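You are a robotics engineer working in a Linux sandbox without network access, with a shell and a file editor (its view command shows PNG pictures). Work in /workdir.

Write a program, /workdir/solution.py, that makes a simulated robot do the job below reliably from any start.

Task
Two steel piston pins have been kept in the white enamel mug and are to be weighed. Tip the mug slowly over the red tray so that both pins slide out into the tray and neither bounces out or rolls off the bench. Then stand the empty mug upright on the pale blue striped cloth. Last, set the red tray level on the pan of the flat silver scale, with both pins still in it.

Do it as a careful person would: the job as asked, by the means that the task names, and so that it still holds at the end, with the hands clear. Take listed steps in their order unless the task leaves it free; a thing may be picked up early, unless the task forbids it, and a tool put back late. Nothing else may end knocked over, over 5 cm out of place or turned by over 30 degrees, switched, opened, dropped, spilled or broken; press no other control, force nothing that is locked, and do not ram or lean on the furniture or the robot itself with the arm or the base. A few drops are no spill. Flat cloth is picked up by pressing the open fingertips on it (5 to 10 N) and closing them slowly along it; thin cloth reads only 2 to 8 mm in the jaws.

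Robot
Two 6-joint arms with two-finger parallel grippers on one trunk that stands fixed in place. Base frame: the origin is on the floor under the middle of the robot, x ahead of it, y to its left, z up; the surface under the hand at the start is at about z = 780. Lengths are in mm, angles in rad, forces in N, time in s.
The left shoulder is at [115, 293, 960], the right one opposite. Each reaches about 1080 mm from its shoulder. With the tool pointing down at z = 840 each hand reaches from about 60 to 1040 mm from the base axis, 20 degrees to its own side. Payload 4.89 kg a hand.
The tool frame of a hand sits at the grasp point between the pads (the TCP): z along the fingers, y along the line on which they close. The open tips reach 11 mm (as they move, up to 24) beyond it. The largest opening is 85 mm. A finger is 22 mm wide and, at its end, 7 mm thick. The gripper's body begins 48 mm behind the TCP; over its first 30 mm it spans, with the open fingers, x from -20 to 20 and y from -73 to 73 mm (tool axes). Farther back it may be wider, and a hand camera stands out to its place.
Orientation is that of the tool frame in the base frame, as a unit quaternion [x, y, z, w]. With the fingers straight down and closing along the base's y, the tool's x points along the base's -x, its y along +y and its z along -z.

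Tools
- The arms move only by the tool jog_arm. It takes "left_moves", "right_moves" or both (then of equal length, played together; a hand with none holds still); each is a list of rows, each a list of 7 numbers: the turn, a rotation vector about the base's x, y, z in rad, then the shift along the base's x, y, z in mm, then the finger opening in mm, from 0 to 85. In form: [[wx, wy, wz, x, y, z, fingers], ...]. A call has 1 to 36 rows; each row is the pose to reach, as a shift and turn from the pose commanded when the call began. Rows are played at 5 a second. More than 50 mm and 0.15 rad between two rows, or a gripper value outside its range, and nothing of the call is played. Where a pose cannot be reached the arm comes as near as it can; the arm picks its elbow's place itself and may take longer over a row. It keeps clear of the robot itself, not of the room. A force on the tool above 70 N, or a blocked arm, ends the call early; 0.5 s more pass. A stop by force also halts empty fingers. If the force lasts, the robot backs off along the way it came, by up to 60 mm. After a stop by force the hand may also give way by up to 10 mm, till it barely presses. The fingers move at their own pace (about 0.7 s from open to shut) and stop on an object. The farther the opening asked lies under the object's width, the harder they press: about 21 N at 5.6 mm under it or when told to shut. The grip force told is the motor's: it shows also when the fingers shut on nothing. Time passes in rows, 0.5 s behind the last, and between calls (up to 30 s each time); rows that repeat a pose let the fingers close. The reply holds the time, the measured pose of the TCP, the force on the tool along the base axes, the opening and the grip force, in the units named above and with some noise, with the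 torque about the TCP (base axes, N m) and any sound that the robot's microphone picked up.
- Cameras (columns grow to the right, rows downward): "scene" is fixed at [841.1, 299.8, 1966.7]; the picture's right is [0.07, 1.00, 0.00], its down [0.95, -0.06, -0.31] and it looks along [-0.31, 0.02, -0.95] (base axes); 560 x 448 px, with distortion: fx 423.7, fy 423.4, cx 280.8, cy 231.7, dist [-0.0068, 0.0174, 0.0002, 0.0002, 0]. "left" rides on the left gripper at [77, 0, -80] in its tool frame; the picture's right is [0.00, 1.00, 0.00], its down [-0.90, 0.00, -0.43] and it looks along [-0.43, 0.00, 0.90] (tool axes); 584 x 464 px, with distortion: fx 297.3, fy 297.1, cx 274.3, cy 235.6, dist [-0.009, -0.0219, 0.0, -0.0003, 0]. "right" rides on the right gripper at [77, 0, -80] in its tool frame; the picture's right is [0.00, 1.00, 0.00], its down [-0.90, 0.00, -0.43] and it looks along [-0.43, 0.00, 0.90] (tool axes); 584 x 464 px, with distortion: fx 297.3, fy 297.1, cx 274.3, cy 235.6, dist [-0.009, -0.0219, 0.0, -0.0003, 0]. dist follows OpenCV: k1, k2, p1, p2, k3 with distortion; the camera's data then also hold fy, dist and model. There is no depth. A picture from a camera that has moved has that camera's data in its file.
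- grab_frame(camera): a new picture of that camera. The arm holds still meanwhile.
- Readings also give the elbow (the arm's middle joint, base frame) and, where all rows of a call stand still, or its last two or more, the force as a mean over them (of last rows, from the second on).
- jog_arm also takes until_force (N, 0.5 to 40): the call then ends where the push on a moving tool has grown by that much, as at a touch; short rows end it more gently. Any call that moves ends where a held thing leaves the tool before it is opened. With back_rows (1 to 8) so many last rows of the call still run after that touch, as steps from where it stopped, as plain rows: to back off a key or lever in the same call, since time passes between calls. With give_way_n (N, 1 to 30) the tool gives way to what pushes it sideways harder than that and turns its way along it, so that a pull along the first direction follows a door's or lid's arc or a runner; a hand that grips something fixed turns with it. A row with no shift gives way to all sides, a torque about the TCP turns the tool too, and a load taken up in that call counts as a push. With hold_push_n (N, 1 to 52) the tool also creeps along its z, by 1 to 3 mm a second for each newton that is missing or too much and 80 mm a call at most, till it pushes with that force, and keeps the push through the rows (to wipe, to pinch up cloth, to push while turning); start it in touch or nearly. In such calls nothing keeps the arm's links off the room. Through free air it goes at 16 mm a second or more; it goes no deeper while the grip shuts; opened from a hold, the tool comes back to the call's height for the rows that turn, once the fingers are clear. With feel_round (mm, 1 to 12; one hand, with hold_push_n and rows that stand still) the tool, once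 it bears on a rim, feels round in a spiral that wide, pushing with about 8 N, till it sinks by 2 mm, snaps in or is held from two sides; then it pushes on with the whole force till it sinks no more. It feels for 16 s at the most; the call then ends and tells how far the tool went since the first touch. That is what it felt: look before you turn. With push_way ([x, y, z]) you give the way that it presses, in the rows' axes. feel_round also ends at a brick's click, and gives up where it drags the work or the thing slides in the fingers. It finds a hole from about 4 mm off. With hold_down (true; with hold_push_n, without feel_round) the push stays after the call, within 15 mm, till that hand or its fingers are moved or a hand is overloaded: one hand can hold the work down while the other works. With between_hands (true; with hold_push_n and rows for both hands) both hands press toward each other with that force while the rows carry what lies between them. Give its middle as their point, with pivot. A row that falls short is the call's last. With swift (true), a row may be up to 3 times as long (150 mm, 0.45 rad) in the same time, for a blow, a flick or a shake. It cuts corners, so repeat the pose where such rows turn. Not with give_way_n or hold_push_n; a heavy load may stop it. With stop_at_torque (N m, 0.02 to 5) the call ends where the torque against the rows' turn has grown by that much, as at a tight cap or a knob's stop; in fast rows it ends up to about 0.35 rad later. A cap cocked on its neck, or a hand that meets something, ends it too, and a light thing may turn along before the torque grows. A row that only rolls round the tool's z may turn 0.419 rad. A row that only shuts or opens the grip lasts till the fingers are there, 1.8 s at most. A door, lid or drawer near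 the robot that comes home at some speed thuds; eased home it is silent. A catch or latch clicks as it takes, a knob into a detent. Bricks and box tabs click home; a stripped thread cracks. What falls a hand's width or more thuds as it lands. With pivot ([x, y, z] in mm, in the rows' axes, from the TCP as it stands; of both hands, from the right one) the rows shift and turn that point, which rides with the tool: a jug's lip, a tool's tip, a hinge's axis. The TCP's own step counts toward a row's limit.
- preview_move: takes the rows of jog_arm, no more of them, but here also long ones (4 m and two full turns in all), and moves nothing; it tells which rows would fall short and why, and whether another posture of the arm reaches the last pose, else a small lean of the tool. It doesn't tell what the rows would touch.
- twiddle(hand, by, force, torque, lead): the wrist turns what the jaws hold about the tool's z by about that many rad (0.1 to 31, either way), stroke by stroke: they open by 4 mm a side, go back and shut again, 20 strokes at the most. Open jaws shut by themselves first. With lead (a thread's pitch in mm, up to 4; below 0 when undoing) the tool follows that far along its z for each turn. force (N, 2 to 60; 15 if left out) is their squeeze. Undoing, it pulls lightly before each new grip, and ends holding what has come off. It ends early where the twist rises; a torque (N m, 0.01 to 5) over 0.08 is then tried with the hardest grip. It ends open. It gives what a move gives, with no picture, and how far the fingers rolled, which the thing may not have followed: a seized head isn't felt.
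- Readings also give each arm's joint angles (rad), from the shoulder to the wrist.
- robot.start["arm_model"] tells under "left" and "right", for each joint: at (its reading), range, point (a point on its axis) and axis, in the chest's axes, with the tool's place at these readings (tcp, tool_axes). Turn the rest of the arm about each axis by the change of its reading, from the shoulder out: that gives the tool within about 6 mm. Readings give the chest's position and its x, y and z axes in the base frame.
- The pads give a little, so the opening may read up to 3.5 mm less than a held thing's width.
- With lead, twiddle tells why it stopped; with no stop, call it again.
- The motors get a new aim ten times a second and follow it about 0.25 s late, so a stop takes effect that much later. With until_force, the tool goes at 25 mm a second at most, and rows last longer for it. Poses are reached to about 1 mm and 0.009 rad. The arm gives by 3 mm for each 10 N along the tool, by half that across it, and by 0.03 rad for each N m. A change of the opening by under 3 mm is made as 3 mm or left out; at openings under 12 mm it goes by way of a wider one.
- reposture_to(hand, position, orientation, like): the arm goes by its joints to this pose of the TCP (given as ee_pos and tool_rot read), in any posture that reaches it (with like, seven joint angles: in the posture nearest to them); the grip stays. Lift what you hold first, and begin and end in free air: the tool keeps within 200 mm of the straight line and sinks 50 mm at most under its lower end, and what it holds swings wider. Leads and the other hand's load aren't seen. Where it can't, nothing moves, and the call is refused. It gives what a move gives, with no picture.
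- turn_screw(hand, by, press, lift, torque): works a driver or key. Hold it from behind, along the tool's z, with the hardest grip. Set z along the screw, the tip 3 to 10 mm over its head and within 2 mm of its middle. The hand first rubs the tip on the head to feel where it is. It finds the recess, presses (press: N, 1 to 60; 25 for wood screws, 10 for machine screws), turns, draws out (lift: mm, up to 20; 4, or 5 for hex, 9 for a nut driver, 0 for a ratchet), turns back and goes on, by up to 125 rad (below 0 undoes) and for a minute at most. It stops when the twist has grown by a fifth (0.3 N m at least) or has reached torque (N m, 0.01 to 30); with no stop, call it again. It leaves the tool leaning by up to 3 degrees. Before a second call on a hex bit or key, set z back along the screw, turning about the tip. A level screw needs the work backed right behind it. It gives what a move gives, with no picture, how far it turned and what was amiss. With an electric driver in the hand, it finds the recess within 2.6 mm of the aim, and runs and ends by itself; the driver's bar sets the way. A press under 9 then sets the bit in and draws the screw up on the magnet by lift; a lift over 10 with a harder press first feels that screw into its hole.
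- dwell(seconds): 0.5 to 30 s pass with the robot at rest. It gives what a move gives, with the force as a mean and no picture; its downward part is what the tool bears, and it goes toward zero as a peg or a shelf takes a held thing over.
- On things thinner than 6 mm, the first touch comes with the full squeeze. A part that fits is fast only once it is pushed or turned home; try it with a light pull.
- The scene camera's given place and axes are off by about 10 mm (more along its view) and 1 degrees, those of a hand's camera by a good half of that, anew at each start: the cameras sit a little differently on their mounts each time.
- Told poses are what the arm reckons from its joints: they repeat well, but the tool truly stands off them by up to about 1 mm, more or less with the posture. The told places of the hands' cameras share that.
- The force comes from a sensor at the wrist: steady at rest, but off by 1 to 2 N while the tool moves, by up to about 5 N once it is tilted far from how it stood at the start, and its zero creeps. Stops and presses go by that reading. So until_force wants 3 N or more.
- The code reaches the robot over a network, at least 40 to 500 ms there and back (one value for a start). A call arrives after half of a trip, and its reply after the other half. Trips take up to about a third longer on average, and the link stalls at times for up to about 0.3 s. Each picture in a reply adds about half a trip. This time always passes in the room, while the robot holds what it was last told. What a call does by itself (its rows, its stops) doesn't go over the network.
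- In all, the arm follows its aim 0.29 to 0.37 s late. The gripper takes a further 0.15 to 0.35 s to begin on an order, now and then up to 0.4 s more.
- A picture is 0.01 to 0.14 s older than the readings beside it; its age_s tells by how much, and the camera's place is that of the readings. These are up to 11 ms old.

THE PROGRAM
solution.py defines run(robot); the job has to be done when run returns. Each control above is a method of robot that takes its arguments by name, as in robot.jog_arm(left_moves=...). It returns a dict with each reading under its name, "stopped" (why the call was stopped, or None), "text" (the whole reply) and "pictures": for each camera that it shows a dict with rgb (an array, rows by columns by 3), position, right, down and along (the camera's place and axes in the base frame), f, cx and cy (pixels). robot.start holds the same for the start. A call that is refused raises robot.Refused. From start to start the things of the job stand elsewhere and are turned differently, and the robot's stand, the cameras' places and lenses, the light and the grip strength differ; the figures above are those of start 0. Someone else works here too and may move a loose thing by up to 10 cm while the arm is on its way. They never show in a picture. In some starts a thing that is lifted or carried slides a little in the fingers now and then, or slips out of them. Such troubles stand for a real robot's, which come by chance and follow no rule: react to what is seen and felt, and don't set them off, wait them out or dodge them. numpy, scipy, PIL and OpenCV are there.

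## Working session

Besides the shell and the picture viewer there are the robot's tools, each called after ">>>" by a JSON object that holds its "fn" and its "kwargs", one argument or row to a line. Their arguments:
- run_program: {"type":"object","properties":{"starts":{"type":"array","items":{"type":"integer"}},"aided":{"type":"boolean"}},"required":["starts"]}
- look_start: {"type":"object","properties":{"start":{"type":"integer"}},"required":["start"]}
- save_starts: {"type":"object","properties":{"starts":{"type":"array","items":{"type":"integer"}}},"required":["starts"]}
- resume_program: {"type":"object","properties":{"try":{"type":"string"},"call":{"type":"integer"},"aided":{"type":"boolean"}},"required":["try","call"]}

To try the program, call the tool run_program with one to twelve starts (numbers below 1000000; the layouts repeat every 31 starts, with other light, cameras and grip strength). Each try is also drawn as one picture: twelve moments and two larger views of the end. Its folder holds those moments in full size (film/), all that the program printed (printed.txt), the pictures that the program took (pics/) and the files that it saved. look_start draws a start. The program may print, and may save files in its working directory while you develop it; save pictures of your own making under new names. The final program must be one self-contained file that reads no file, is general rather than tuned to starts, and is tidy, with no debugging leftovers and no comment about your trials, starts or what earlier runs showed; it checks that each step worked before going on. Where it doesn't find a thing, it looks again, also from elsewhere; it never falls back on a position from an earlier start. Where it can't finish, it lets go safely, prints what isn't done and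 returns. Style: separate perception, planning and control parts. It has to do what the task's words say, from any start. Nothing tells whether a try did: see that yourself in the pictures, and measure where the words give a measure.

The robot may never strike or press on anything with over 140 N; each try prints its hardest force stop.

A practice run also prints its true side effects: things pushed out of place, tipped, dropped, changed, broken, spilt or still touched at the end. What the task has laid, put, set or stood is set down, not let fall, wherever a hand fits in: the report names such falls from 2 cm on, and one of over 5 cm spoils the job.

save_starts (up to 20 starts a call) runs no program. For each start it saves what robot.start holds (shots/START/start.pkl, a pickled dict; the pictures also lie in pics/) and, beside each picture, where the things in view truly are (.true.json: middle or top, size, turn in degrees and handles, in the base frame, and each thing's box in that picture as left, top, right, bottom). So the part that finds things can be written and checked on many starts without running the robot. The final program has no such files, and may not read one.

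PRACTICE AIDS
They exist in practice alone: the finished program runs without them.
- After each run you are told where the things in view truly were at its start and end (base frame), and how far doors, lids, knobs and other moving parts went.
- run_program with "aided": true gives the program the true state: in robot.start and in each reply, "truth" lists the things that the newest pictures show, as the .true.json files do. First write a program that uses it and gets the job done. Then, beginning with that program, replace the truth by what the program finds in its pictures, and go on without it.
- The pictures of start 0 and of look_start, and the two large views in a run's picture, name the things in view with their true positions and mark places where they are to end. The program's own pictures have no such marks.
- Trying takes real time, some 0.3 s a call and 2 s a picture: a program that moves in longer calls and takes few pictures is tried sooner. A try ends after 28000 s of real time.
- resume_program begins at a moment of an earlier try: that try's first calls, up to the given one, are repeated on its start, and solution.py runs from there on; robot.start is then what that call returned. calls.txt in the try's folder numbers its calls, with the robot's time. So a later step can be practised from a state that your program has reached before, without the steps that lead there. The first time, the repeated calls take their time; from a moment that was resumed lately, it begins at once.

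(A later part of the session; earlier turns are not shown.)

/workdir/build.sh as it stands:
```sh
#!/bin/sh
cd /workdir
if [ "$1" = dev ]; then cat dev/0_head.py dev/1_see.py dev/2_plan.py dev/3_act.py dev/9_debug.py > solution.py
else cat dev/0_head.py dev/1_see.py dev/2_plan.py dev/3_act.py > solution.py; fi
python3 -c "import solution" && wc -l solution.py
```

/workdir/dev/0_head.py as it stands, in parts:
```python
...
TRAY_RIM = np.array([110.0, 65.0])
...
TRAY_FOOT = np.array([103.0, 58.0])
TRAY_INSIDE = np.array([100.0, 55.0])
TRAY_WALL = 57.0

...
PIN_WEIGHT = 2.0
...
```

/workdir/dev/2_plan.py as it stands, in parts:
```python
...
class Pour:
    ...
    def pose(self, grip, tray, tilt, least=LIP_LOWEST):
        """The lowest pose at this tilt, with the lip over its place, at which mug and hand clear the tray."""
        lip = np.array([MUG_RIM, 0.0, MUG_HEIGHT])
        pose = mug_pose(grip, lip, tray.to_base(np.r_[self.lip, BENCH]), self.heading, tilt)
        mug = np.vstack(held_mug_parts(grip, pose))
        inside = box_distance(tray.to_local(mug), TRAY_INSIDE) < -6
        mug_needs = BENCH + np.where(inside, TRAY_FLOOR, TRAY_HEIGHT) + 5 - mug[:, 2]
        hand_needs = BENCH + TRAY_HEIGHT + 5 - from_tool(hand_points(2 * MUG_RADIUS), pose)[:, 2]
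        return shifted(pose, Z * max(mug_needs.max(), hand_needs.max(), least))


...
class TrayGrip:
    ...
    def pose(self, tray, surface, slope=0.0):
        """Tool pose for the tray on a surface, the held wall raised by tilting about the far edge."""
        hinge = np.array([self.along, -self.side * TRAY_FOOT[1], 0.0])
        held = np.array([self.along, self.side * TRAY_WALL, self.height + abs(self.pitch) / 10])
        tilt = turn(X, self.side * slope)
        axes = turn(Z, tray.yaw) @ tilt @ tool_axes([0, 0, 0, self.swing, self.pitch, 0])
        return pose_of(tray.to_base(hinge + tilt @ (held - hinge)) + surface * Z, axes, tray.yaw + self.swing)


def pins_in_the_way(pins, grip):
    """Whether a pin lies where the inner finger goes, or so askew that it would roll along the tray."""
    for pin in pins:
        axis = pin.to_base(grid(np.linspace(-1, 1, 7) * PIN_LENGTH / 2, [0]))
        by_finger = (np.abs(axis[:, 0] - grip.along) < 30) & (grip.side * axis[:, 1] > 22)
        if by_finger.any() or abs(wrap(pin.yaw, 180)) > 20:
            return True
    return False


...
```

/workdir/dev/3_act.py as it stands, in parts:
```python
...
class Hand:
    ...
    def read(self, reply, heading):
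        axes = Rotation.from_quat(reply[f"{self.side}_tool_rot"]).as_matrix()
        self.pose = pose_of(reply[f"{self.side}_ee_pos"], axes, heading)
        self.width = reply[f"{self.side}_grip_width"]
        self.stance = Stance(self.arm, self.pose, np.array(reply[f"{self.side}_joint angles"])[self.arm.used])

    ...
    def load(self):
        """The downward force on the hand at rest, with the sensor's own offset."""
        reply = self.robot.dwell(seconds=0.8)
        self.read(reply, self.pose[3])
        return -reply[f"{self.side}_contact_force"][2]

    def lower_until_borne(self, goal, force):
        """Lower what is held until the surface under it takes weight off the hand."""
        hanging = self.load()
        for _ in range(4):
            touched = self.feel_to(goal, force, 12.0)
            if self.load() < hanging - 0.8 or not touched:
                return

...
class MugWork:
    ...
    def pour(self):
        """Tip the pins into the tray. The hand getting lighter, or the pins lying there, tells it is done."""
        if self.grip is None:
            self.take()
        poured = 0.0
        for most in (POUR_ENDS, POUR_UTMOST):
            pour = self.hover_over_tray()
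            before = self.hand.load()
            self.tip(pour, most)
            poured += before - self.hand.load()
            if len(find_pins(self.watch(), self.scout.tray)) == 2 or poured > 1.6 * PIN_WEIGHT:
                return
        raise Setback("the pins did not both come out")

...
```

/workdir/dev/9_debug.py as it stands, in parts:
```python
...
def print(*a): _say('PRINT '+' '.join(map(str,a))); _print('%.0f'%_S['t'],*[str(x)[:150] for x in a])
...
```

```bash
cd /workdir && head -110 runs/010_start0/trace.txt | cut -c1-250
```

```text
   4.7 #3 pic0 prepare/survey/wide_views [430, 400, 1200, 180, 0, 0] w85.1 mug[390,325,820,-90,0] tray[432,769,802,-3,0] pin[374,340,817,-90,0] pin[406,340,817,-90,0] rag[413,98,781] pan[868,325,798,-90]
   4.7    tray_guess -> (432,776,y175)
   4.7    find_cloth -> (412,104,y0) (1.6s)
   4.7    sight_scale -> (847,328,y-0)
   4.7    find_scale -> (847,328,y-0) (3.2s)
   4.7    mug_guesses -> [(389,343,y0) (707,766,y0)]
  14.3 #5 pic1 prepare/survey/locate_mug [390, 402, 1066, 270, 11, 0] w85.1 mug[390,325,820,-90,0] tray[432,769,802,-3,0] pin[374,340,817,-90,0] pin[406,340,817,-90,0] rag[413,98,781] pan[868,325,798,-90]
  14.3    sight_mug -> S(386.7,341.5,z780 m1.00)
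  14.3    find_mug -> (387,341,y-90)
  14.3    sight_mug -> S(386.7,341.5,z780 m1.00)
  20.1 #7 pic2 prepare/survey [432, 303, 1027, 140, 12, 0] w85.1 mug[390,325,820,-90,0] tray[432,769,802,-3,0] pin[374,340,817,-90,0] pin[406,340,817,-90,0] rag[413,98,781] pan[868,325,798,-90]
  20.1    sight_mug -> S(391.4,345.1,z780 m1.00)
  25.0 #9 pic3 prepare/survey [407, 398, 965, 250, 12, 0] w85.1 mug[390,325,820,-90,0] tray[432,769,802,-3,0] pin[374,340,817,-90,0] pin[406,340,817,-90,0] rag[413,98,781] pan[868,325,798,-90]
  25.0    sight_mug -> S(386.6,342.8,z780 m1.00)
  25.0    calibrate -> [[-3.3, 0.3, -0.2, -0.1, 0.0, 0.0] 0.16]
  29.1 #11 pic4 inspect/locate_tray/inspect [491, 771, 996, 175, 11, 0] w85.1 mug[390,325,820,-90,0] tray[432,769,802,-3,0] pin[374,340,817,-90,0] pin[406,340,817,-90,0] rag[413,98,781] pan[868,325,798,-90]
  29.1    tray_guess -> (432,772,y175)
  29.1    sight_tray -> (431,771,y177)
  29.1    find_pins -> []
  33.9 #13 pic5 pour/take/locate_mug [387, 401, 1017, 270, 12, 0] w85.1 mug[390,325,820,-90,0] tray[432,769,802,-3,0] pin[374,340,817,-90,0] pin[406,340,817,-90,0] rag[413,98,781] pan[868,325,798,-90]
  33.9    sight_mug -> S(389.7,342.1,z780 m1.00)
  33.9    find_mug -> (390,342,y-90)
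  33.9    plan_mug_grasp -> [G(-5,51,p68,h0) R3[390, 421, 861, 270, 68, 0]]
  39.2 #16 pic6 empty_mug/pour/take [390, 421, 861, 270, 68, 0] w85.1 mug[390,325,820,-90,0] tray[432,769,802,-3,0] pin[374,340,817,-90,0] pin[406,340,817,-90,0] rag[413,98,781] pan[868,325,798,-90]
  39.2    sight_mug -> S(389.5,342.3,z780 m0.90)
  44.1 #19 pic7 pour/take/close_on [389, 347, 832, 270, 68, -1] w85.1 mug[390,325,820,-90,0] tray[432,769,802,-3,0] pin[374,340,817,-90,0] pin[406,340,817,-90,0] rag[413,98,781] pan[868,325,798,-90]
  44.1    sight_held_mug -> G(-5,51,p68,h0)
  50.3 #23 pic8 take/close_on/watch [390, 347, 916, 270, 68, 0] w80.1 mug[390,324,905,-90,0] tray[432,769,802,-3,0] pin[374,339,902,-90,0] pin[406,339,902,-90,0] rag[413,98,781] pan[868,325,798,-90]
  50.3    sight_held_mug -> G(-6,52,p68,h0)
  50.3    plan_pour -> [Pour(h357 [30. -0.]) R3[446, 770, 965, 357, 0, 0]]
  65.1 #27 pic9 pour/hover_over_tray/watch [447, 770, 966, 357, 0, 0] w80.1 mug[444,769,940,-5,68] tray[432,769,802,-3,0] pin[442,755,935,-19,68] pin[445,781,933,22,68] rag[413,98,781] pan[868,325,798,-90]
  65.1    sight_held_mug -> G(-7,52,p68,h0)
  65.1    tray_guess -> (431,775,y175)
  65.1    sight_tray -> (431,772,y177)
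  67.2 #28 dwell empty_mug/pour/load F[-0.5, 0.4, -4.5] T[-0.06, -0.11, -0.01] w80.1
  70.0 #30 pic10 pour/tip/watch [370, 776, 904, 357, -19, 0] w80.1 mug[360,776,880,-5,87] tray[432,769,802,-3,0] pin[357,762,876,-63,87] pin[358,788,874,71,87] rag[413,98,781] pan[868,325,798,-90]
  70.0    sight_held_mug -> G(-7,52,p68,h0)
  72.4 #32 pic11 pour/tip/watch [377, 774, 872, 357, -27, 0] w80.1 mug[364,774,850,177,95] tray[432,769,802,-3,0] pin[360,760,846,-138,95] pin[362,786,844,112,95] rag[413,98,781] pan[868,325,798,-90]
  72.4    sight_held_mug -> G(-7,51,p68,h0)
  76.4 #34 pic12 pour/tip/watch [386, 775, 868, 357, -36, 0] w80.1 mug[369,775,848,178,104] tray[432,769,802,-3,0] pin[365,761,845,-163,104] pin[366,787,843,143,104] rag[413,98,781] pan[868,325,798,-90]
  76.4    sight_held_mug -> G(-8,52,p68,h0)
  80.8 #36 pic13 pour/tip/watch [396, 774, 868, 357, -46, 0] w80.1 mug[376,774,852,177,114] tray[433,769,802,-3,0] pin[460,722,797,92,90] pin[449,761,797,119,90] rag[413,98,781] pan[868,325,798,-90]
  80.8    sight_held_mug -> G(-7,51,p68,h0)
  91.7 #40 dwell empty_mug/pour/load F[-0.5, 0.2, -0.9] T[-0.05, -0.09, -0.01] w80.1
  91.7 #41 pic14 empty_mug/pour/watch [447, 771, 965, 356, 0, 0] w80.1 mug[444,770,939,-5,68] tray[433,769,802,-3,0] pin[460,722,797,92,90] pin[449,762,797,119,90] rag[413,98,781] pan[868,325,798,-90]
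  91.7    sight_held_mug -> G(-7,52,p68,h0)
  91.7    find_pins -> [(-54,42,y0)]
  91.7    plan_standing -> [R3[412, 351, 947, 270, 68, 0] 80]
 101.1 #44 pic15 stand_on_cloth/watch [412, 351, 947, 270, 68, 0] w80.1 mug[412,328,935,-90,0] tray[433,769,802,-3,0] pin[460,722,797,92,90] pin[449,762,797,119,90] rag[413,98,781] pan[868,325,798,-90]
 101.1    sight_held_mug -> G(-6,52,p68,h0)
 101.1    find_cloth -> (412,96,y6)
 101.1    plan_standing -> [R3[412, 101, 917, 270, 68, 0] 80]
 105.6 #46 pic16 stand_on_cloth/set_down/watch [412, 101, 917, 270, 68, 0] w80.1 mug[412,78,905,-90,0] tray[433,769,802,-3,0] pin[460,722,797,92,90] pin[449,762,797,119,90] rag[413,98,781] pan[868,325,798,-90]
 105.6    sight_held_mug -> G(-6,52,p68,h0)
 108.0 #48 pic17 stand_on_cloth/set_down/watch [412, 102, 856, 270, 68, 0] w80.1 mug[412,79,845,-90,0] tray[433,769,802,-3,0] pin[460,722,797,92,90] pin[449,762,797,119,90] rag[413,98,781] pan[868,325,798,-90]
 108.0    sight_held_mug -> G(-5,52,p68,h0)
 109.8 #49 dwell set_down/lower_until_borne/load F[-2.4, -4.4, -1.4] T[0.21, -0.11, 0.33] w80.1
 113.1 #50 STOP set_down/lower_until_borne/feel_to stopped in row 13 (left hand): the force on the tool changed by as much as was asked; the commanded pose now l w80.1 z832.8
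 114.6 #51 dwell set_down/lower_until_borne/load F[-2.2, -4.2, -0.6] T[0.12, -0.11, 0.34] w80.1
 115.8 #52 STOP set_down/lower_until_borne/feel_to stopped in row 3 (left hand): the force on the tool changed by as much as was asked; the commanded pose now li w80.1 z832.7
 117.2 #53 dwell set_down/lower_until_borne/load F[-3.0, -4.5, 0.8] T[0.18, -0.14, 0.43] w80.1
 125.9 #58 pic18 stand_on_cloth/stands_on_cloth/locate_mug [412, 156, 1096, 270, 11, 0] w85.1 mug[412,79,821,-90,0] tray[433,769,802,-3,0] pin[460,722,797,92,90] pin[449,762,797,119,90] rag[413,98,781] pan[868,325,798,-90]
 125.9    sight_mug -> S(412.7,96.0,z780 m1.00)
 125.9    find_mug -> (413,96,y270)
 125.9    find_cloth -> (416,100,y0)
 131.8 #60 pic19 set_on_scale/locate_scale [847, 388, 1004, 270, 12, 0] w85.1 mug[412,79,821,-90,0] tray[433,769,802,-3,0] pin[460,722,797,92,90] pin[449,762,797,119,90] rag[413,98,781] pan[868,325,798,-90]
 131.8    sight_scale -> (850,327,y-0)
 131.8    find_scale -> (850,327,y-0) (1.3s)
 137.9 #62 pic20 inspect/locate_tray/inspect [372, 774, 997, 357, 11, 0] w85.1 mug[412,79,821,-90,0] tray[433,769,802,-3,0] pin[460,722,797,92,90] pin[449,762,797,119,90] rag[413,98,781] pan[868,325,798,-90]
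 137.9    tray_guess -> (431,772,y175)
 137.9    sight_tray -> (432,771,y177)
 137.9    find_pins -> [(-16,6,y30) (-26,44,y0)]
 137.9    clutter_beside -> 0.30
 137.9    clutter_beside -> 0.18
 137.9    plan_tray_grasp -> [TG(a-16 s1 sw180 p0) R3[445, 714, 872, 357, 0, 0] (868,327,y90)]
 142.5 #65 pic21 take/roll_pins_aside/close_on [445, 713, 872, 357, 0, 0] w16.7 mug[412,79,821,-90,0] tray[433,769,802,-3,0] pin[460,722,797,92,90] pin[449,762,797,119,90] rag[413,98,781] pan[868,325,798,-90]
 142.5    sight_tray -> (432,771,y177)
 145.2 #66 STOP roll_pins_aside/close_on/feel_to stopped in row 8 (left hand): the force on the tool changed by as much as was asked; the commanded pose now li w16.5 z849.3
 145.2 PRINT Setback: the fingers met something on their way down the tray's wall.
 155.9 #72 pic22 set_on_scale/locate_scale [850, 387, 1004, 270, 11, 0] w85.1 mug[412,79,821,-90,0] tray[433,769,802,-3,0] pin[460,722,797,92,90] pin[449,762,797,119,90] rag[413,98,781] pan[868,325,798,-90]
 155.9    sight_scale -> (850,328,y-0)
 155.9    find_scale -> (850,328,y-0) (1.2s)
 161.9 #74 pic23 inspect/locate_tray/inspect [373, 775, 996, 356, 11, 0] w85.1 mug[412,79,821,-90,0] tray[433,769,802,-3,0] pin[460,722,797,92,90] pin[449,762,797,119,90] rag[413,98,781] pan[868,325,798,-90]
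 161.9    tray_guess -> (432,771,y175)
 161.9    sight_tray -> (432,771,y177)
 161.9    find_pins -> [(-16,6,y30) (-28,42,y6)]
 161.9    clutter_beside -> 0.30
 161.9    clutter_beside -> 0.18
 161.9    plan_tray_grasp -> [TG(a-17 s1 sw180 p0) R3[445, 713, 872, 357, 0, 0] (868,328,y90)]
 166.6 #77 pic24 take/roll_pins_aside/close_on [445, 714, 872, 357, 0, 0] w17.6 mug[412,79,821,-90,0] tray[433,769,802,-3,0] pin[460,722,797,92,90] pin[449,762,797,119,90] rag[413,98,781] pan[868,325,798,-90]
 166.6    sight_tray -> (432,771,y177)
 169.3 #78 STOP roll_pins_aside/close_on/feel_to stopped in row 8 (left hand): the force on the tool changed by as much as was asked; the commanded pose now li w17.6 z849.1
 169.3 PRINT Setback: the fingers met something on their way down the tray's wall.
 180.5 #84 pic25 set_on_scale/locate_scale [850, 386, 1005, 270, 11, 0] w85.1 mug[412,79,821,-90,0] tray[433,769,802,-3,0] pin[460,722,797,92,90] pin[449,762,797,119,90] rag[413,98,781] pan[868,325,798,-90]
 180.5    sight_scale -> (850,327,y-0)
 180.5    find_scale -> (850,327,y-0) (1.3s)
 186.6 #86 pic26 inspect/locate_tray/inspect [373, 775, 996, 357, 12, 0] w85.1 mug[412,79,821,-90,0] tray[433,769,802,-3,0] pin[460,722,797,92,90] pin[449,762,797,119,90] rag[413,98,781] pan[868,325,798,-90]
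 186.6    tray_guess -> (432,771,y175)
 186.6    sight_tray -> (432,771,y177)
 186.6    find_pins -> [(-16,6,y30) (-28,42,y0)]
 186.6    clutter_beside -> 0.32
 186.6    clutter_beside -> 0.18
 186.6    plan_tray_grasp -> [TG(a-17 s1 sw180 p0) R3[445, 714, 872, 357, 0, 0] (868,327,y90)]
 191.5 #89 pic27 take/roll_pins_aside/close_on [446, 713, 873, 357, 0, 0] w16.5 mug[412,79,821,-90,0] tray[433,769,802,-3,0] pin[460,722,797,92,90] pin[449,762,797,119,90] rag[413,98,781] pan[868,325,798,-90]
 191.5    sight_tray -> (432,771,y177)
 194.2 #90 STOP roll_pins_aside/close_on/feel_to stopped in row 8 (left hand): the force on the tool changed by as much as was asked; the commanded pose now li w16.5 z849.3
 194.2 PRINT Setback: the fingers met something on their way down the tray's wall.
 205.5 #96 pic28 set_on_scale/locate_scale [850, 387, 1004, 269, 11, 0] w85.1 mug[412,79,821,-90,0] tray[433,769,802,-3,0] pin[460,722,797,92,90] pin[449,762,797,119,90] rag[413,98,781] pan[868,325,798,-90]
 205.5    sight_scale -> (850,328,y-0)
 205.5    find_scale -> (850,328,y-0) (1.4s)
```

```bash
cd /workdir && for s in 2 3 12; do grep -E "^(pins|pretray|tilt1|flat|traylift |final |STOP)" runs/008_start$s/printed.txt | sed 's/| mug[^|]*//; s/| rag[^|]*//' | cut -c1-190; done; python3 - <<'EOF'
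import json,glob
for s in (0,3,7,12):
  for f in glob.glob(f'/workdir/shots/{s}/pics/*scene.true.json'):
    d=json.load(open(f)); d=d if isinstance(d,list) else d['things']
    print([t for t in d if 'red reject' in t['name']])
EOF
```

```text
STOP 106.6 stopped in row 2 (left hand): the force on the tool changed by as much as was asked; the commanded pose now lies on the row's line, as far along as the tool got w 80.0
pins 122.8 w 85.2 F 0.0  | tray [379, 695, 802] y71.0 t0 | pin [395, 697, 797] y-4.0 t90 | pin [365, 697, 797] y-179.0 t90 | pan [818, 325, 798] y-90.0 t
pins [[ -7.1  14.5]
pretray 126.4 w 17.2 F 0.6  | tray [379, 695, 802] y71.0 t0 | pin [395, 697, 797] y-4.0 t90 | pin [365, 697, 797] y-179.0 t90 | pan [818, 325, 798] y-90.0 t
tilt1 135.4 w 4.0 F -0.5  | tray [388, 692, 808] y71.0 t5 | pin [432, 692, 799] y171.0 t89 | pin [405, 694, 801] y176.0 t89 | pan [818, 325, 798] y-90.0 t
flat 139.9 w 16.8 F 0.4  | tray [384, 693, 802] y71.0 t0 | pin [429, 693, 797] y171.0 t90 | pin [394, 696, 797] y173.0 t90 | pan [818, 325, 798] y-90.0 t
pins [[-14.4  47.9]
traylift 148.1 w 4.0 F -5.1  | tray [385, 692, 819] y71.0 t4 | pin [430, 692, 810] y172.0 t89 | pin [403, 694, 812] y175.0 t89 | pan [818, 325, 798] y-90.0 t
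STOP 165.8 stopped in row 8 (left hand): the force on the tool changed by as much as was asked; the commanded pose now lies on the row's line, as far along as the tool got w 4.0
final 172.6 w 84.8 F 0.3  | tray [824, 325, 820] y90.0 t0 | pin [867, 339, 815] y-170.0 t90 | pin [841, 332, 815] y-169.0 t90 | pan [818, 325, 798] y-90.0 t
STOP 100.9 stopped in row 7 (left hand): the force on the tool changed by as much as was asked; the commanded pose now lies on the row's line, as far along as the tool got w 80.1
pins 116.4 w 85.2 F 0.2  | tray [302, 811, 802] y-172.0 t0 | pin [275, 838, 797] y-86.0 t90 | pin [277, 782, 797] y-96.0 t90 | pan [818, 325, 798] y-90.0 t
pins [[ 23.  -30.5]
pretray 119.8 w 16.8 F 0.2  | tray [302, 811, 802] y-172.0 t0 | pin [275, 838, 797] y-86.0 t90 | pin [277, 782, 797] y-96.0 t90 | pan [818, 325, 798] y-90.0 t
tilt1 129.0 w 3.9 F -1.4  | tray [300, 820, 808] y-172.0 t5 | pin [271, 864, 798] y-82.0 t90 | pin [280, 837, 801] y95.0 t90 | pan [818, 325, 798] y-90.0 t
flat 133.6 w 16.8 F -0.1  | tray [301, 817, 802] y-172.0 t0 | pin [272, 862, 797] y-82.0 t90 | pin [281, 835, 797] y95.0 t90 | pan [818, 325, 798] y-90.0 t
pins [[ 22.6 -54.7]
traylift 141.7 w 3.9 F -5.5  | tray [301, 818, 820] y-172.0 t4 | pin [272, 862, 811] y-82.0 t90 | pin [281, 835, 813] y96.0 t90 | pan [818, 325, 798] y-90.0 t
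STOP 161.2 stopped in row 8 (left hand): the force on the tool changed by as much as was asked; the commanded pose now lies on the row's line, as far along as the tool got w 3.9
final 167.9 w 85.2 F -0.9  | tray [812, 324, 820] y-90.0 t0 | pin [764, 302, 815] y0.0 t90 | pin [794, 307, 815] y-180.0 t90 | pan [818, 325, 798] y-90.0 t
[{'name': 'red reject tray', 'centre': [432.0, 769.0, 802.0], 'size': [220.0, 130.0, 45.0], 'yaw': -3.0, 'tilt': 0, 'foot_top_z': [780.0, 825.0], 'box': [404, 173, 461, 248]}]
[{'name': 'red reject tray', 'centre': [302.0, 811.0, 802.0], 'size': [220.0, 130.0, 45.0], 'yaw': -172.0, 'tilt': 0, 'foot_top_z': [780.0, 825.0], 'box': [380, 202, 431, 282]}]
[{'name': 'red reject tray', 'centre': [394.0, 608.0, 802.0], 'size': [220.0, 130.0, 45.0], 'yaw': -115.0, 'tilt': 0, 'foot_top_z': [780.0, 825.0], 'box': [339, 155, 420, 205]}]
[{'name': 'red reject tray', 'centre': [356.0, 488.0, 802.0], 'size': [220.0, 130.0, 45.0], 'yaw': -148.0, 'tilt': 0, 'foot_top_z': [780.0, 825.0], 'box': [315, 162, 398, 245]}]
```

```bash
cd /workdir && python3 - <<'EOF'
def sub(p,*pairs):
    s=open(p).read()
    for a,b in pairs:
        assert a in s,(p,a); s=s.replace(a,b)
    open(p,'w').write(s)
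sub('dev/0_head.py',("TRAY_INSIDE = np.array([100.0, 55.0])","TRAY_INSIDE = np.array([106.0, 61.0])"),("TRAY_WALL = 57.0","TRAY_WALL = 63.0"))
sub('dev/2_plan.py',("-self.side * TRAY_FOOT[1]","-self.side * TRAY_RIM[1]"),("axis[:, 1] > 22","axis[:, 1] > 26"),("TRAY_INSIDE) < -6","TRAY_INSIDE) < -10"))
sub('dev/3_act.py',("1.6 * PIN_WEIGHT","1.45 * PIN_WEIGHT"),("hanging - 0.8","hanging - 0.6"))
EOF
cat > tools/sub.py <<'EOF'
def sub(p,*pairs):
    s=open(p).read()
    for a,b in pairs:
        assert s.count(a)==1,(p,s.count(a),a); s=s.replace(a,b)
    open(p,'w').write(s)
EOF
./build.sh dev
```

```text
1416 solution.py
```

>>> {"fn": "run_program", "kwargs": {
  "starts": [6,15,4,5],
  "aided": true
}}

```text
start 6: the program ran to its end; ended at 177 s after 82 calls; force stops 0; side effects: none; picture: runs/011_start6/film.png
truly, at the start (base frame, mm): enamel mug middle [340.0, 225.0, 820.0], turned -90.0 degrees; red reject tray middle [308.0, 557.0, 802.0], turned -73.0 degrees; steel piston pin middle [324.0, 240.0, 817.0], turned -90.0 degrees; steel piston pin middle [356.0, 240.0, 817.0], turned -90.0 degrees; cotton rag middle [363.0, -2.0, 781.0], its own corners [[256.0, 95.0, 781.0], [264.0, -103.0, 781.0], [463.0, -95.0, 781.0], [455.0, 102.0, 781.0]], 100% lying open; bench scale pan top [818.0, 225.0, 798.0], turned -90.0 degrees; green start button middle [538.0, 425.0, 826.0], slid to -0.0 (shut 0.0, open 2.0); red stop knob middle [538.0, 359.0, 852.0], slid to 0.0 (shut 0.0, open 7.0); blue reset button middle [538.0, 169.0, 826.0], slid to -0.0 (shut 0.0, open 2.0); dark piston middle [657.0, 663.0, 822.0], turned 28.0 degrees; grade dial middle [535.0, 228.0, 834.0], turned to -45.0 degrees (shut -45.0, open 45.0); ink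 pad middle [600.0, 10.0, 788.0], turned -90.0 degrees; extractor switch middle [535.0, 293.0, 834.0], turned to 40.0 degrees (shut -40.0, open 40.0)
truly, at the end (base frame, mm): enamel mug middle [348.0, -30.0, 821.0], turned -106.0 degrees; red reject tray middle [816.0, 226.0, 820.0], turned -90.0 degrees; steel piston pin middle [768.0, 187.0, 815.0], turned 0.0 degrees; steel piston pin middle [795.0, 185.0, 815.0], turned -178.0 degrees; cotton rag middle [363.0, -2.0, 781.0], its own corners [[256.0, 94.0, 781.0], [264.0, -103.0, 781.0], [463.0, -95.0, 781.0], [455.0, 102.0, 781.0]], 100% lying open; bench scale pan top [818.0, 225.0, 798.0], turned -90.0 degrees; bench scale middle [800.0, 225.0, 789.0], turned -90.0 degrees; dark piston middle [856.0, 22.0, 822.0], turned 135.0 degrees; bench scale tare button middle [714.0, 170.0, 799.0], slid to -0.0 (shut 0.0, open 2.0); dark piston middle [753.0, 22.0, 822.0], turned -90.0 degrees; small cleaning brush middle [640.0, 200.0, 797.0], turned -90.0 degrees; rubber stamp middle [630.0, 109.0, 819.0], turned -90.0 degrees; dark piston middle [856.0, -80.0, 822.0], turned -150.0 degrees; dark piston middle [753.0, -80.0, 822.0], turned -15.0 degrees; green feed tray middle [805.0, -80.0, 800.0], turned -89.0 degrees; blue reset button middle [538.0, 169.0, 826.0], slid to -0.0 (shut 0.0, open 2.0)
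truly, parts that move: green start button slides from 0 (shut) to 2 (open) mm: -0 at the start, -0 to -0 on the way, -0 at the end; red stop knob slides from 0 (shut) to 7 (open) mm: 0 at the start, 0 to 0 on the way, 0 at the end; blue reset button slides from 0 (shut) to 2 (open) mm: -0 at the start, -0 to -0 on the way, -0 at the end; grade dial turns from -45 (shut) to 45 (open) degrees: -45 at the start, -45 to -45 on the way, -45 at the end; extractor switch turns from -40 (shut) to 40 (open) degrees: 40 at the start, 40 to 40 on the way, 40 at the end; bench scale tare button slides from 0 (shut) to 2 (open) mm: -0 at the start, -0 to -0 on the way, -0 at the end; gauge needle turns from 0 (shut) to 342 (open) degrees: -0 at the start, -0 to -0 on the way, -0 at the end
177 Done.

start 15: the program ran to its end; ended at 279 s after 134 calls; force stops 0; side effects: none; picture: runs/011_start15/film.png
truly, at the start (base frame, mm): enamel mug middle [340.0, 325.0, 820.0], turned -90.0 degrees; red reject tray middle [329.0, 513.0, 802.0], turned -22.0 degrees; steel piston pin middle [324.0, 340.0, 817.0], turned -90.0 degrees; steel piston pin middle [356.0, 340.0, 817.0], turned -90.0 degrees; cotton rag middle [363.0, 98.0, 781.0], its own corners [[256.0, 195.0, 781.0], [264.0, -3.0, 781.0], [463.0, 5.0, 781.0], [455.0, 202.0, 781.0]], 100% lying open; bench scale pan top [818.0, 325.0, 798.0], turned -90.0 degrees; white lot card middle [555.0, -60.0, 781.0], turned -87.0 degrees; ink pad middle [600.0, 110.0, 788.0], turned -90.0 degrees; red stop knob middle [538.0, 459.0, 852.0], slid to 0.0 (shut 0.0, open 7.0); blue reset button middle [538.0, 269.0, 826.0], slid to -0.0 (shut 0.0, open 2.0); rubber stamp middle [630.0, 209.0, 819.0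], turned -90.0 degrees; dark piston middle [753.0, 20.0, 822.0], turned -15.0 degrees; extractor switch middle [535.0, 392.0, 834.0], turned to 40.0 degrees (shut -40.0, open 40.0); green start button middle [538.0, 525.0, 826.0], slid to -0.0 (shut 0.0, open 2.0); dark piston middle [753.0, -82.0, 822.0], turned 60.0 degrees; dark piston middle [753.0, 122.0, 822.0], turned -90.0 degrees
truly, at the end (base frame, mm): enamel mug middle [365.0, 80.0, 821.0], turned -90.0 degrees; red reject tray middle [819.0, 327.0, 820.0], turned -90.0 degrees; steel piston pin middle [771.0, 296.0, 815.0], turned 0.0 degrees; steel piston pin middle [797.0, 281.0, 815.0], turned 180.0 degrees; cotton rag middle [363.0, 98.0, 781.0], its own corners [[256.0, 195.0, 781.0], [264.0, -3.0, 781.0], [463.0, 5.0, 781.0], [455.0, 202.0, 781.0]], 100% lying open; bench scale pan top [818.0, 325.0, 798.0], turned -90.0 degrees; bench scale middle [800.0, 325.0, 789.0], turned -90.0 degrees; bench scale tare button middle [714.0, 270.0, 799.0], slid to -0.0 (shut 0.0, open 2.0); computer mouse middle [685.0, 500.0, 802.0], turned -78.0 degrees; small cleaning brush middle [640.0, 300.0, 797.0], turned -90.0 degrees; orange bottle lid middle [956.0, 624.0, 915.0], turned 90.0 degrees; blue mouse mat middle [725.0, 543.0, 781.0], turned -78.0 degrees; silver piston middle [783.0, 610.0, 821.0], turned -30.0 degrees; dark piston middle [856.0, 122.0, 822.0], turned 135.0 degrees; dark piston middle [753.0, 122.0, 822.0], turned -90.0 degrees; rubber stamp middle [630.0, 209.0, 819.0], turned -90.0 degrees
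truly, parts that move: red stop knob slides from 0 (shut) to 7 (open) mm: 0 at the start, 0 to 0 on the way, 0 at the end; blue reset button slides from 0 (shut) to 2 (open) mm: -0 at the start, -0 to -0 on the way, -0 at the end; extractor switch turns from -40 (shut) to 40 (open) degrees: 40 at the start, 40 to 40 on the way, 40 at the end; green start button slides from 0 (shut) to 2 (open) mm: -0 at the start, -0 to -0 on the way, -0 at the end; grade dial turns from -45 (shut) to 45 (open) degrees: -45 at the start, -45 to -45 on the way, -45 at the end; bench scale tare button slides from 0 (shut) to 2 (open) mm: -0 at the start, -0 to -0 on the way, -0 at the end
47 Setback: the fingers met something on their way round the mug.
73 Setback: the fingers met something on their way round the mug.
99 Setback: the fingers met something on their way round the mug.
223 Setback: stopped in row 5 (left hand): the held thing left the tool; the commanded pose is now the measured one.
279 Done.

start 4: the program ran to its end; ended at 164 s after 79 calls; force stops 0; side effects: none; picture: runs/011_start4/film.png
truly, at the start (base frame, mm): enamel mug middle [390.0, 375.0, 820.0], turned -90.0 degrees; red reject tray middle [456.0, 712.0, 802.0], turned -100.0 degrees; steel piston pin middle [374.0, 390.0, 817.0], turned -90.0 degrees; steel piston pin middle [406.0, 390.0, 817.0], turned -90.0 degrees; cotton rag middle [413.0, 148.0, 781.0], its own corners [[306.0, 245.0, 781.0], [314.0, 47.0, 781.0], [513.0, 55.0, 781.0], [505.0, 252.0, 781.0]], 100% lying open; bench scale pan top [868.0, 375.0, 798.0], turned -90.0 degrees; red stop knob middle [588.0, 509.0, 852.0], slid to 0.0 (shut 0.0, open 7.0); green start button middle [588.0, 575.0,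 826.0], slid to -0.0 (shut 0.0, open 2.0); extractor switch middle [585.0, 443.0, 834.0], turned to 40.0 degrees (shut -40.0, open 40.0); grade dial middle [585.0, 378.0, 834.0], turned to -45.0 degrees (shut -45.0, open 45.0); white lot card middle [605.0, -10.0, 781.0], turned -87.0 degrees
truly, at the end (base frame, mm): enamel mug middle [414.0, 129.0, 821.0], turned -100.0 degrees; red reject tray middle [868.0, 375.0, 820.0], turned -90.0 degrees; steel piston pin middle [886.0, 341.0, 815.0], turned 180.0 degrees; steel piston pin middle [916.0, 347.0, 815.0], turned 180.0 degrees; cotton rag middle [413.0, 148.0, 781.0], its own corners [[306.0, 245.0, 781.0], [314.0, 47.0, 781.0], [513.0, 55.0, 781.0], [505.0, 252.0, 781.0]], 100% lying open; bench scale pan top [868.0, 375.0, 798.0], turned -90.0 degrees; bench scale middle [850.0, 375.0, 789.0], turned -90.0 degrees; bench scale tare button middle [764.0, 320.0, 799.0], slid to -0.0 (shut 0.0, open 2.0); computer mouse middle [735.0, 550.0, 802.0], turned -78.0 degrees; small cleaning brush middle [690.0, 350.0, 797.0], turned -90.0 degrees; blue mouse mat middle [775.0, 594.0, 781.0], turned -77.0 degrees; orange bottle lid middle [1006.0, 674.0, 915.0], turned 90.0 degrees; silver piston middle [833.0, 660.0, 821.0], turned -30.0 degrees; dark piston middle [906.0, 172.0, 822.0], turned 135.0 degrees; dark piston middle [803.0, 172.0, 822.0], turned -90.0 degrees; red stop knob middle [588.0, 509.0, 852.0], slid to 0.0 (shut 0.0, open 7.0)
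truly, parts that move: red stop knob slides from 0 (shut) to 7 (open) mm: 0 at the start, 0 to 0 on the way, 0 at the end; green start button slides from 0 (shut) to 2 (open) mm: -0 at the start, -0 to -0 on the way, -0 at the end; extractor switch turns from -40 (shut) to 40 (open) degrees: 40 at the start, 40 to 40 on the way, 40 at the end; grade dial turns from -45 (shut) to 45 (open) degrees: -45 at the start, -45 to -45 on the way, -45 at the end; blue reset button slides from 0 (shut) to 2 (open) mm: -0 at the start, -0 to -0 on the way, -0 at the end; bench scale tare button slides from 0 (shut) to 2 (open) mm: -0 at the start, -0 to -0 on the way, -0 at the end
164 Done.

start 5: the program ran to its end; ended at 208 s after 105 calls; force stops 0; side effects: none; picture: runs/011_start5/film.png
truly, at the start (base frame, mm): enamel mug middle [340.0, 375.0, 820.0], turned -90.0 degrees; red reject tray middle [374.0, 653.0, 802.0], turned 37.0 degrees; steel piston pin middle [324.0, 390.0, 817.0], turned -90.0 degrees; steel piston pin middle [356.0, 390.0, 817.0], turned -90.0 degrees; cotton rag middle [363.0, 148.0, 781.0], its own corners [[256.0, 245.0, 781.0], [264.0, 47.0, 781.0], [463.0, 55.0, 781.0], [455.0, 252.0, 781.0]], 100% lying open; bench scale pan top [818.0, 375.0, 798.0], turned -90.0 degrees; red stop knob middle [538.0, 509.0, 852.0], slid to 0.0 (shut 0.0, open 7.0); extractor switch middle [535.0, 442.0, 834.0], turned to 40.0 degrees (shut -40.0, open 40.0); grade dial middle [535.0, 378.0, 834.0], turned to -45.0 degrees (shut -45.0, open 45.0); green start button middle [538.0, 575.0, 826.0], slid to -0.0 (shut 0.0, open 2.0); blue reset button middle [538.0, 319.0, 826.0], slid to -0.0 (shut 0.0, open 2.0); white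 lot card middle [555.0, -10.0, 781.0], turned -87.0 degrees
truly, at the end (base frame, mm): enamel mug middle [364.0, 128.0, 821.0], turned -91.0 degrees; red reject tray middle [817.0, 376.0, 820.0], turned 90.0 degrees; steel piston pin middle [865.0, 406.0, 815.0], turned 180.0 degrees; steel piston pin middle [831.0, 392.0, 815.0], turned -160.0 degrees; cotton rag middle [363.0, 148.0, 781.0], its own corners [[256.0, 245.0, 781.0], [264.0, 47.0, 781.0], [463.0, 55.0, 781.0], [455.0, 252.0, 781.0]], 100% lying open; bench scale pan top [818.0, 375.0, 798.0], turned -90.0 degrees; bench scale middle [800.0, 375.0, 789.0], turned -90.0 degrees; bench scale tare button middle [714.0, 320.0, 799.0], slid to -0.0 (shut 0.0, open 2.0); computer mouse middle [685.0, 550.0, 802.0], turned -78.0 degrees; small cleaning brush middle [640.0, 350.0, 797.0], turned -90.0 degrees; blue mouse mat middle [725.0, 593.0, 781.0], turned -78.0 degrees; orange bottle lid middle [956.0, 674.0, 915.0], turned 90.0 degrees; silver piston middle [783.0, 660.0, 821.0], turned -30.0 degrees; dark piston middle [856.0, 172.0, 822.0], turned 135.0 degrees; dark piston middle [753.0, 172.0, 822.0], turned -90.0 degrees; red stop knob middle [538.0, 509.0, 852.0], slid to 0.0 (shut 0.0, open 7.0)
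truly, parts that move: red stop knob slides from 0 (shut) to 7 (open) mm: 0 at the start, 0 to 0 on the way, 0 at the end; extractor switch turns from -40 (shut) to 40 (open) degrees: 40 at the start, 40 to 40 on the way, 40 at the end; grade dial turns from -45 (shut) to 45 (open) degrees: -45 at the start, -45 to -45 on the way, -45 at the end; green start button slides from 0 (shut) to 2 (open) mm: -0 at the start, -0 to -0 on the way, -0 at the end; blue reset button slides from 0 (shut) to 2 (open) mm: -0 at the start, -0 to -0 on the way, -0 at the end; bench scale tare button slides from 0 (shut) to 2 (open) mm: -0 at the start, -0 to -0 on the way, -0 at the end
208 Done.
```

```bash
cd /workdir && cat > tools/tr.sh <<'EOF'
#!/bin/sh
# tr.sh run [from] [to] : compact trace
awk -v a=${2:-0} -v b=${3:-9999} '$1>=a && $1<=b' runs/$1/trace.txt | grep -v -E "clutter_beside|find_mug|find_scale" | sed -E 's/ rag\[[^]]*\]//; s/ pan\[[^]]*\]//; s/stopped in row ([0-9]+) \(left hand\): the force on the tool changed.* w/TOUCH r\1 w/; s/, /,/g; s/sight_held_mug/held/; s/ +/ /g; s#[a-z_]+/([a-z_]+/[a-z_]+)#\1#' | awk '{ if ($2 ~ /^#/ || $2=="PRINT") printf "\n%s", $0; else { $1=""; printf " |%s", $0 } } END {print ""}' | sed 's/ -> /=/g'
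EOF
chmod +x tools/tr.sh; tools/tr.sh 011_start15 25 260
```

```text
 27.2 #9 pic3 prepare/survey [357,398,966,250,12,0] w85.2 mug[340,325,820,-90,0] tray[329,513,802,-22,0] pin[324,340,817,-90,0] pin[356,340,817,-90,0] | sight_mug=S(337.3,343.6,z789 m1.00) | calibrate=[[-4.0,-3.0,8.7,0.2,-0.0,-0.0] 0.27]
 31.8 #11 pic4 locate_tray/inspect [388,499,996,160,11,0] w85.2 mug[340,325,820,-90,0] tray[329,513,802,-22,0] pin[324,340,817,-90,0] pin[356,340,817,-90,0] | tray_guess=(332,512,y160) | sight_tray=(330,514,y158) | find_pins=[]
 36.8 #13 pic5 take/locate_mug [337,403,1016,270,11,0] w85.2 mug[340,325,820,-90,0] tray[329,513,802,-22,0] pin[324,340,817,-90,0] pin[356,340,817,-90,0] | sight_mug=S(340.8,341.1,z780 m1.00) | plan_mug_grasp=[G(-4,51,p62,h0) R3[341,416,869,270,62,0]]
 41.9 #16 pic6 pour/take [341,416,869,269,63,1] w85.2 mug[340,325,820,-90,0] tray[329,513,802,-22,0] pin[324,340,817,-90,0] pin[356,340,817,-90,0] | sight_mug=S(340.4,340.4,z780 m0.90)
 46.9 #18 STOP close_on/feel_to TOUCH r12 w85.2 z832.4
 46.9 PRINT Setback: the fingers met something on their way round the mug.
 58.8 #24 pic7 locate_tray/inspect [275,536,996,338,12,0] w85.2 mug[340,325,820,-90,0] tray[330,511,802,-22,0] pin[324,340,817,-90,0] pin[356,340,817,-90,0] | tray_guess=(330,514,y160) | sight_tray=(330,512,y158) | find_pins=[]
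 62.7 #26 pic8 take/locate_mug [340,399,1016,270,11,0] w85.2 mug[340,325,820,-90,0] tray[330,511,802,-22,0] pin[324,340,817,-90,0] pin[356,340,817,-90,0] | sight_mug=S(340.6,340.5,z780 m1.00) | plan_mug_grasp=[G(-4,51,p62,h0) R3[341,416,869,270,62,0]]
 67.9 #29 pic9 pour/take [341,416,869,270,62,0] w85.2 mug[340,325,820,-90,0] tray[330,511,802,-22,0] pin[324,340,817,-90,0] pin[356,340,817,-90,0] | sight_mug=S(340.3,340.2,z780 m0.92)
 72.9 #31 STOP close_on/feel_to TOUCH r12 w85.2 z832.4
 72.9 PRINT Setback: the fingers met something on their way round the mug.
 84.8 #37 pic10 locate_tray/inspect [275,534,996,338,12,0] w85.2 mug[340,325,820,-90,0] tray[329,510,802,-22,0] pin[324,340,817,-90,0] pin[356,340,817,-90,0] | tray_guess=(330,512,y160) | sight_tray=(330,511,y158) | find_pins=[]
 88.7 #39 pic11 take/locate_mug [340,400,1016,270,12,0] w85.2 mug[340,325,820,-90,0] tray[329,510,802,-22,0] pin[324,340,817,-90,0] pin[356,340,817,-90,0] | sight_mug=S(340.8,341.0,z780 m1.00) | plan_mug_grasp=[G(-4,51,p62,h0) R3[341,416,869,270,62,0]]
 93.9 #42 pic12 pour/take [341,415,869,269,62,0] w85.2 mug[340,325,820,-90,0] tray[329,510,802,-22,0] pin[324,340,817,-90,0] pin[356,340,817,-90,0] | sight_mug=S(340.7,340.2,z780 m0.92)
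 98.8 #44 STOP close_on/feel_to TOUCH r12 w85.2 z831.9
 98.8 PRINT Setback: the fingers met something on their way round the mug.
 110.7 #50 pic13 locate_tray/inspect [274,533,996,338,11,0] w85.2 mug[340,325,820,-90,0] tray[329,510,802,-22,0] pin[324,340,817,-90,0] pin[356,340,817,-90,0] | tray_guess=(330,511,y160) | sight_tray=(330,511,y158) | find_pins=[]
 114.7 #52 pic14 take/locate_mug [341,400,1016,270,12,0] w85.2 mug[340,325,820,-90,0] tray[329,510,802,-22,0] pin[324,340,817,-90,0] pin[356,340,817,-90,0] | sight_mug=S(340.6,340.7,z780 m1.00) | plan_mug_grasp=[G(-4,51,p62,h0) R3[341,416,869,270,62,0]]
 119.8 #55 pic15 pour/take [341,416,869,270,62,0] w85.2 mug[340,325,820,-90,0] tray[329,510,802,-22,0] pin[324,340,817,-90,0] pin[356,340,817,-90,0] | sight_mug=S(340.6,340.5,z780 m0.92)
 124.6 #58 pic16 take/close_on [341,345,831,269,62,0] w85.2 mug[340,325,820,-90,0] tray[329,508,802,-22,0] pin[324,340,817,-90,0] pin[356,340,817,-90,0] | held=G(-5,51,p61,h0)
 130.6 #62 pic17 close_on/watch [341,345,916,270,62,0] w80.0 mug[341,324,905,-89,0] tray[329,508,802,-22,0] pin[325,339,902,-89,0] pin[357,339,902,-89,0] | held=G(-6,51,p62,h0) | plan_pour=[Pour(h338 [30. -0.]) R3[344,505,965,338,0,0]]
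 141.7 #66 pic18 hover_over_tray/watch [344,505,965,338,0,0] w80.0 mug[344,505,941,-20,62] tray[329,508,802,-22,0] pin[338,492,935,-31,62] pin[348,516,934,7,62] | held=G(-7,52,p62,h0) | tray_guess=(330,511,y155) | sight_tray=(329,509,y158)
 143.6 #67 dwell pour/load F[-0.2,-0.1,-5.2] T[0.01,-0.05,0.0] w80.0
 146.3 #69 pic19 tip/watch [273,532,904,338,-25,0] w80.0 mug[263,535,882,-3,87] tray[329,508,802,-22,0] pin[256,523,877,-76,87] pin[265,548,876,58,87] | held=G(-7,52,p62,h0)
 148.6 #71 pic20 tip/watch [279,529,872,338,-33,0] w80.0 mug[267,534,852,148,95] tray[329,508,802,-22,0] pin[258,522,848,-165,95] pin[268,546,846,89,95] | held=G(-7,51,p61,h0)
 152.5 #73 pic21 tip/watch [286,526,868,338,-43,0] w80.0 mug[271,532,850,157,105] tray[329,508,802,-22,0] pin[263,520,846,175,105] pin[272,545,845,115,105] | held=G(-7,51,p61,h0)
 156.8 #75 pic22 tip/watch [297,522,867,338,-53,0] w80.0 mug[279,529,852,156,115] tray[329,508,802,-22,0] pin[348,468,797,64,90] pin[380,510,797,-112,90] | held=G(-6,51,p60,h0)
 168.1 #79 dwell pour/load F[-0.6,0.3,-1.4] T[-0.05,-0.1,-0.01] w80.0
 168.1 #80 pic23 pour/watch [343,503,965,338,0,0] w80.0 mug[343,503,941,-20,62] tray[329,508,802,-22,0] pin[347,466,797,64,90] pin[380,510,797,-112,90] | held=G(-7,51,p61,h0) | find_pins=[(-60,-20,y0) (-61,30,y0)] | plan_standing=[R3[364,343,946,270,61,0] 80]
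 174.3 #82 pic24 stand_on_cloth/watch [364,343,946,270,62,0] w80.0 mug[365,322,935,-89,0] tray[329,508,802,-22,0] pin[347,466,797,64,90] pin[380,510,797,-112,90] | held=G(-6,51,p62,h0) | find_cloth=(364,96,y0) | plan_standing=[R3[364,102,916,270,62,0] 80]
 178.8 #84 pic25 set_down/watch [364,102,917,271,61,-1] w80.0 mug[364,80,901,-90,1] tray[329,508,802,-22,0] pin[347,466,797,64,90] pin[380,510,797,-112,90] | held=G(-6,55,p62,h0)
 180.9 #86 pic26 set_down/watch [364,102,860,270,61,0] w80.0 mug[364,81,845,-90,1] tray[329,508,802,-22,0] pin[347,466,797,64,90] pin[380,510,797,-112,90] | held=G(-6,55,p62,h0)
 182.6 #87 dwell lower_until_borne/load F[-0.8,-0.5,-0.6] T[0.18,0.0,0.07] w80.0
 185.8 #88 STOP lower_until_borne/feel_to TOUCH r13 w80.0 z835.6
 187.2 #89 dwell lower_until_borne/load F[-0.4,-0.4,0.2] T[0.08,0.01,0.03] w80.0
 195.7 #94 pic27 stands_on_cloth/locate_mug [364,155,1097,270,11,0] w85.2 mug[365,80,821,-90,0] tray[329,508,802,-22,0] pin[347,466,797,64,90] pin[380,510,797,-112,90] | sight_mug=S(365.5,95.9,z780 m1.00) | find_cloth=(364,100,y0)
 201.1 #96 pic28 set_on_scale/locate_scale [806,389,1004,270,12,0] w85.2 mug[365,80,821,-90,0] tray[329,508,802,-22,0] pin[347,466,797,64,90] pin[380,510,797,-112,90] | sight_scale=(801,326,y-0)
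 206.6 #98 pic29 locate_tray/inspect [275,530,996,338,12,0] w85.2 mug[365,80,821,-90,0] tray[329,508,802,-22,0] pin[347,466,797,64,90] pin[380,510,797,-112,90] | tray_guess=(329,509,y160) | sight_tray=(330,509,y158) | find_pins=[(-44,-20,y0) (-36,30,y174)] | plan_tray_grasp=[TG(a-30 s-1 sw180 p0) R3[381,556,872,338,0,0] (819,326,y90)]
 211.4 #101 pic30 take/close_on [381,555,872,338,0,0] w17.2 mug[365,80,821,-90,0] tray[329,508,802,-22,0] pin[347,466,797,64,90] pin[380,510,797,-112,90] | sight_tray=(329,509,y158)
 220.2 #105 dwell take/load F[-0.3,-1.0,-1.8] T[0.0,-0.01,0.0] w4.0
 223.4 #107 STOP set_on_scale/take stopped in row 5 (left hand): the held thing left the tool; the commanded pose is now the measured one w0.0 z883.3
 223.4 PRINT Setback: stopped in row 5 (left hand): the held thing left the tool; the commanded pose is now the measured one.
 230.5 #111 pic31 set_on_scale/locate_scale [800,385,1005,270,12,0] w85.2 mug[365,80,821,-90,0] tray[329,511,802,-22,0] pin[341,455,797,68,90] pin[365,476,797,68,90] | sight_scale=(801,326,y-0)
 236.0 #113 pic32 locate_tray/inspect [275,531,996,338,12,0] w85.2 mug[365,80,821,-90,0] tray[329,511,802,-22,0] pin[341,455,797,68,90] pin[365,476,797,68,90] | tray_guess=(330,513,y160) | sight_tray=(330,512,y158) | find_pins=[(-44,18,y0) (-28,42,y6)] | plan_tray_grasp=[TG(a-27 s-1 sw180 p0) R3[379,560,872,338,0,0] (819,326,y90)]
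 241.0 #116 pic33 take/close_on [379,561,872,338,0,0] w16.8 mug[365,80,821,-90,0] tray[329,511,802,-22,0] pin[341,455,797,68,90] pin[365,476,797,68,90] | sight_tray=(329,512,y158)
 249.7 #120 dwell take/load F[0.3,-0.4,-1.4] T[0.04,0.14,0.05] w4.0
```

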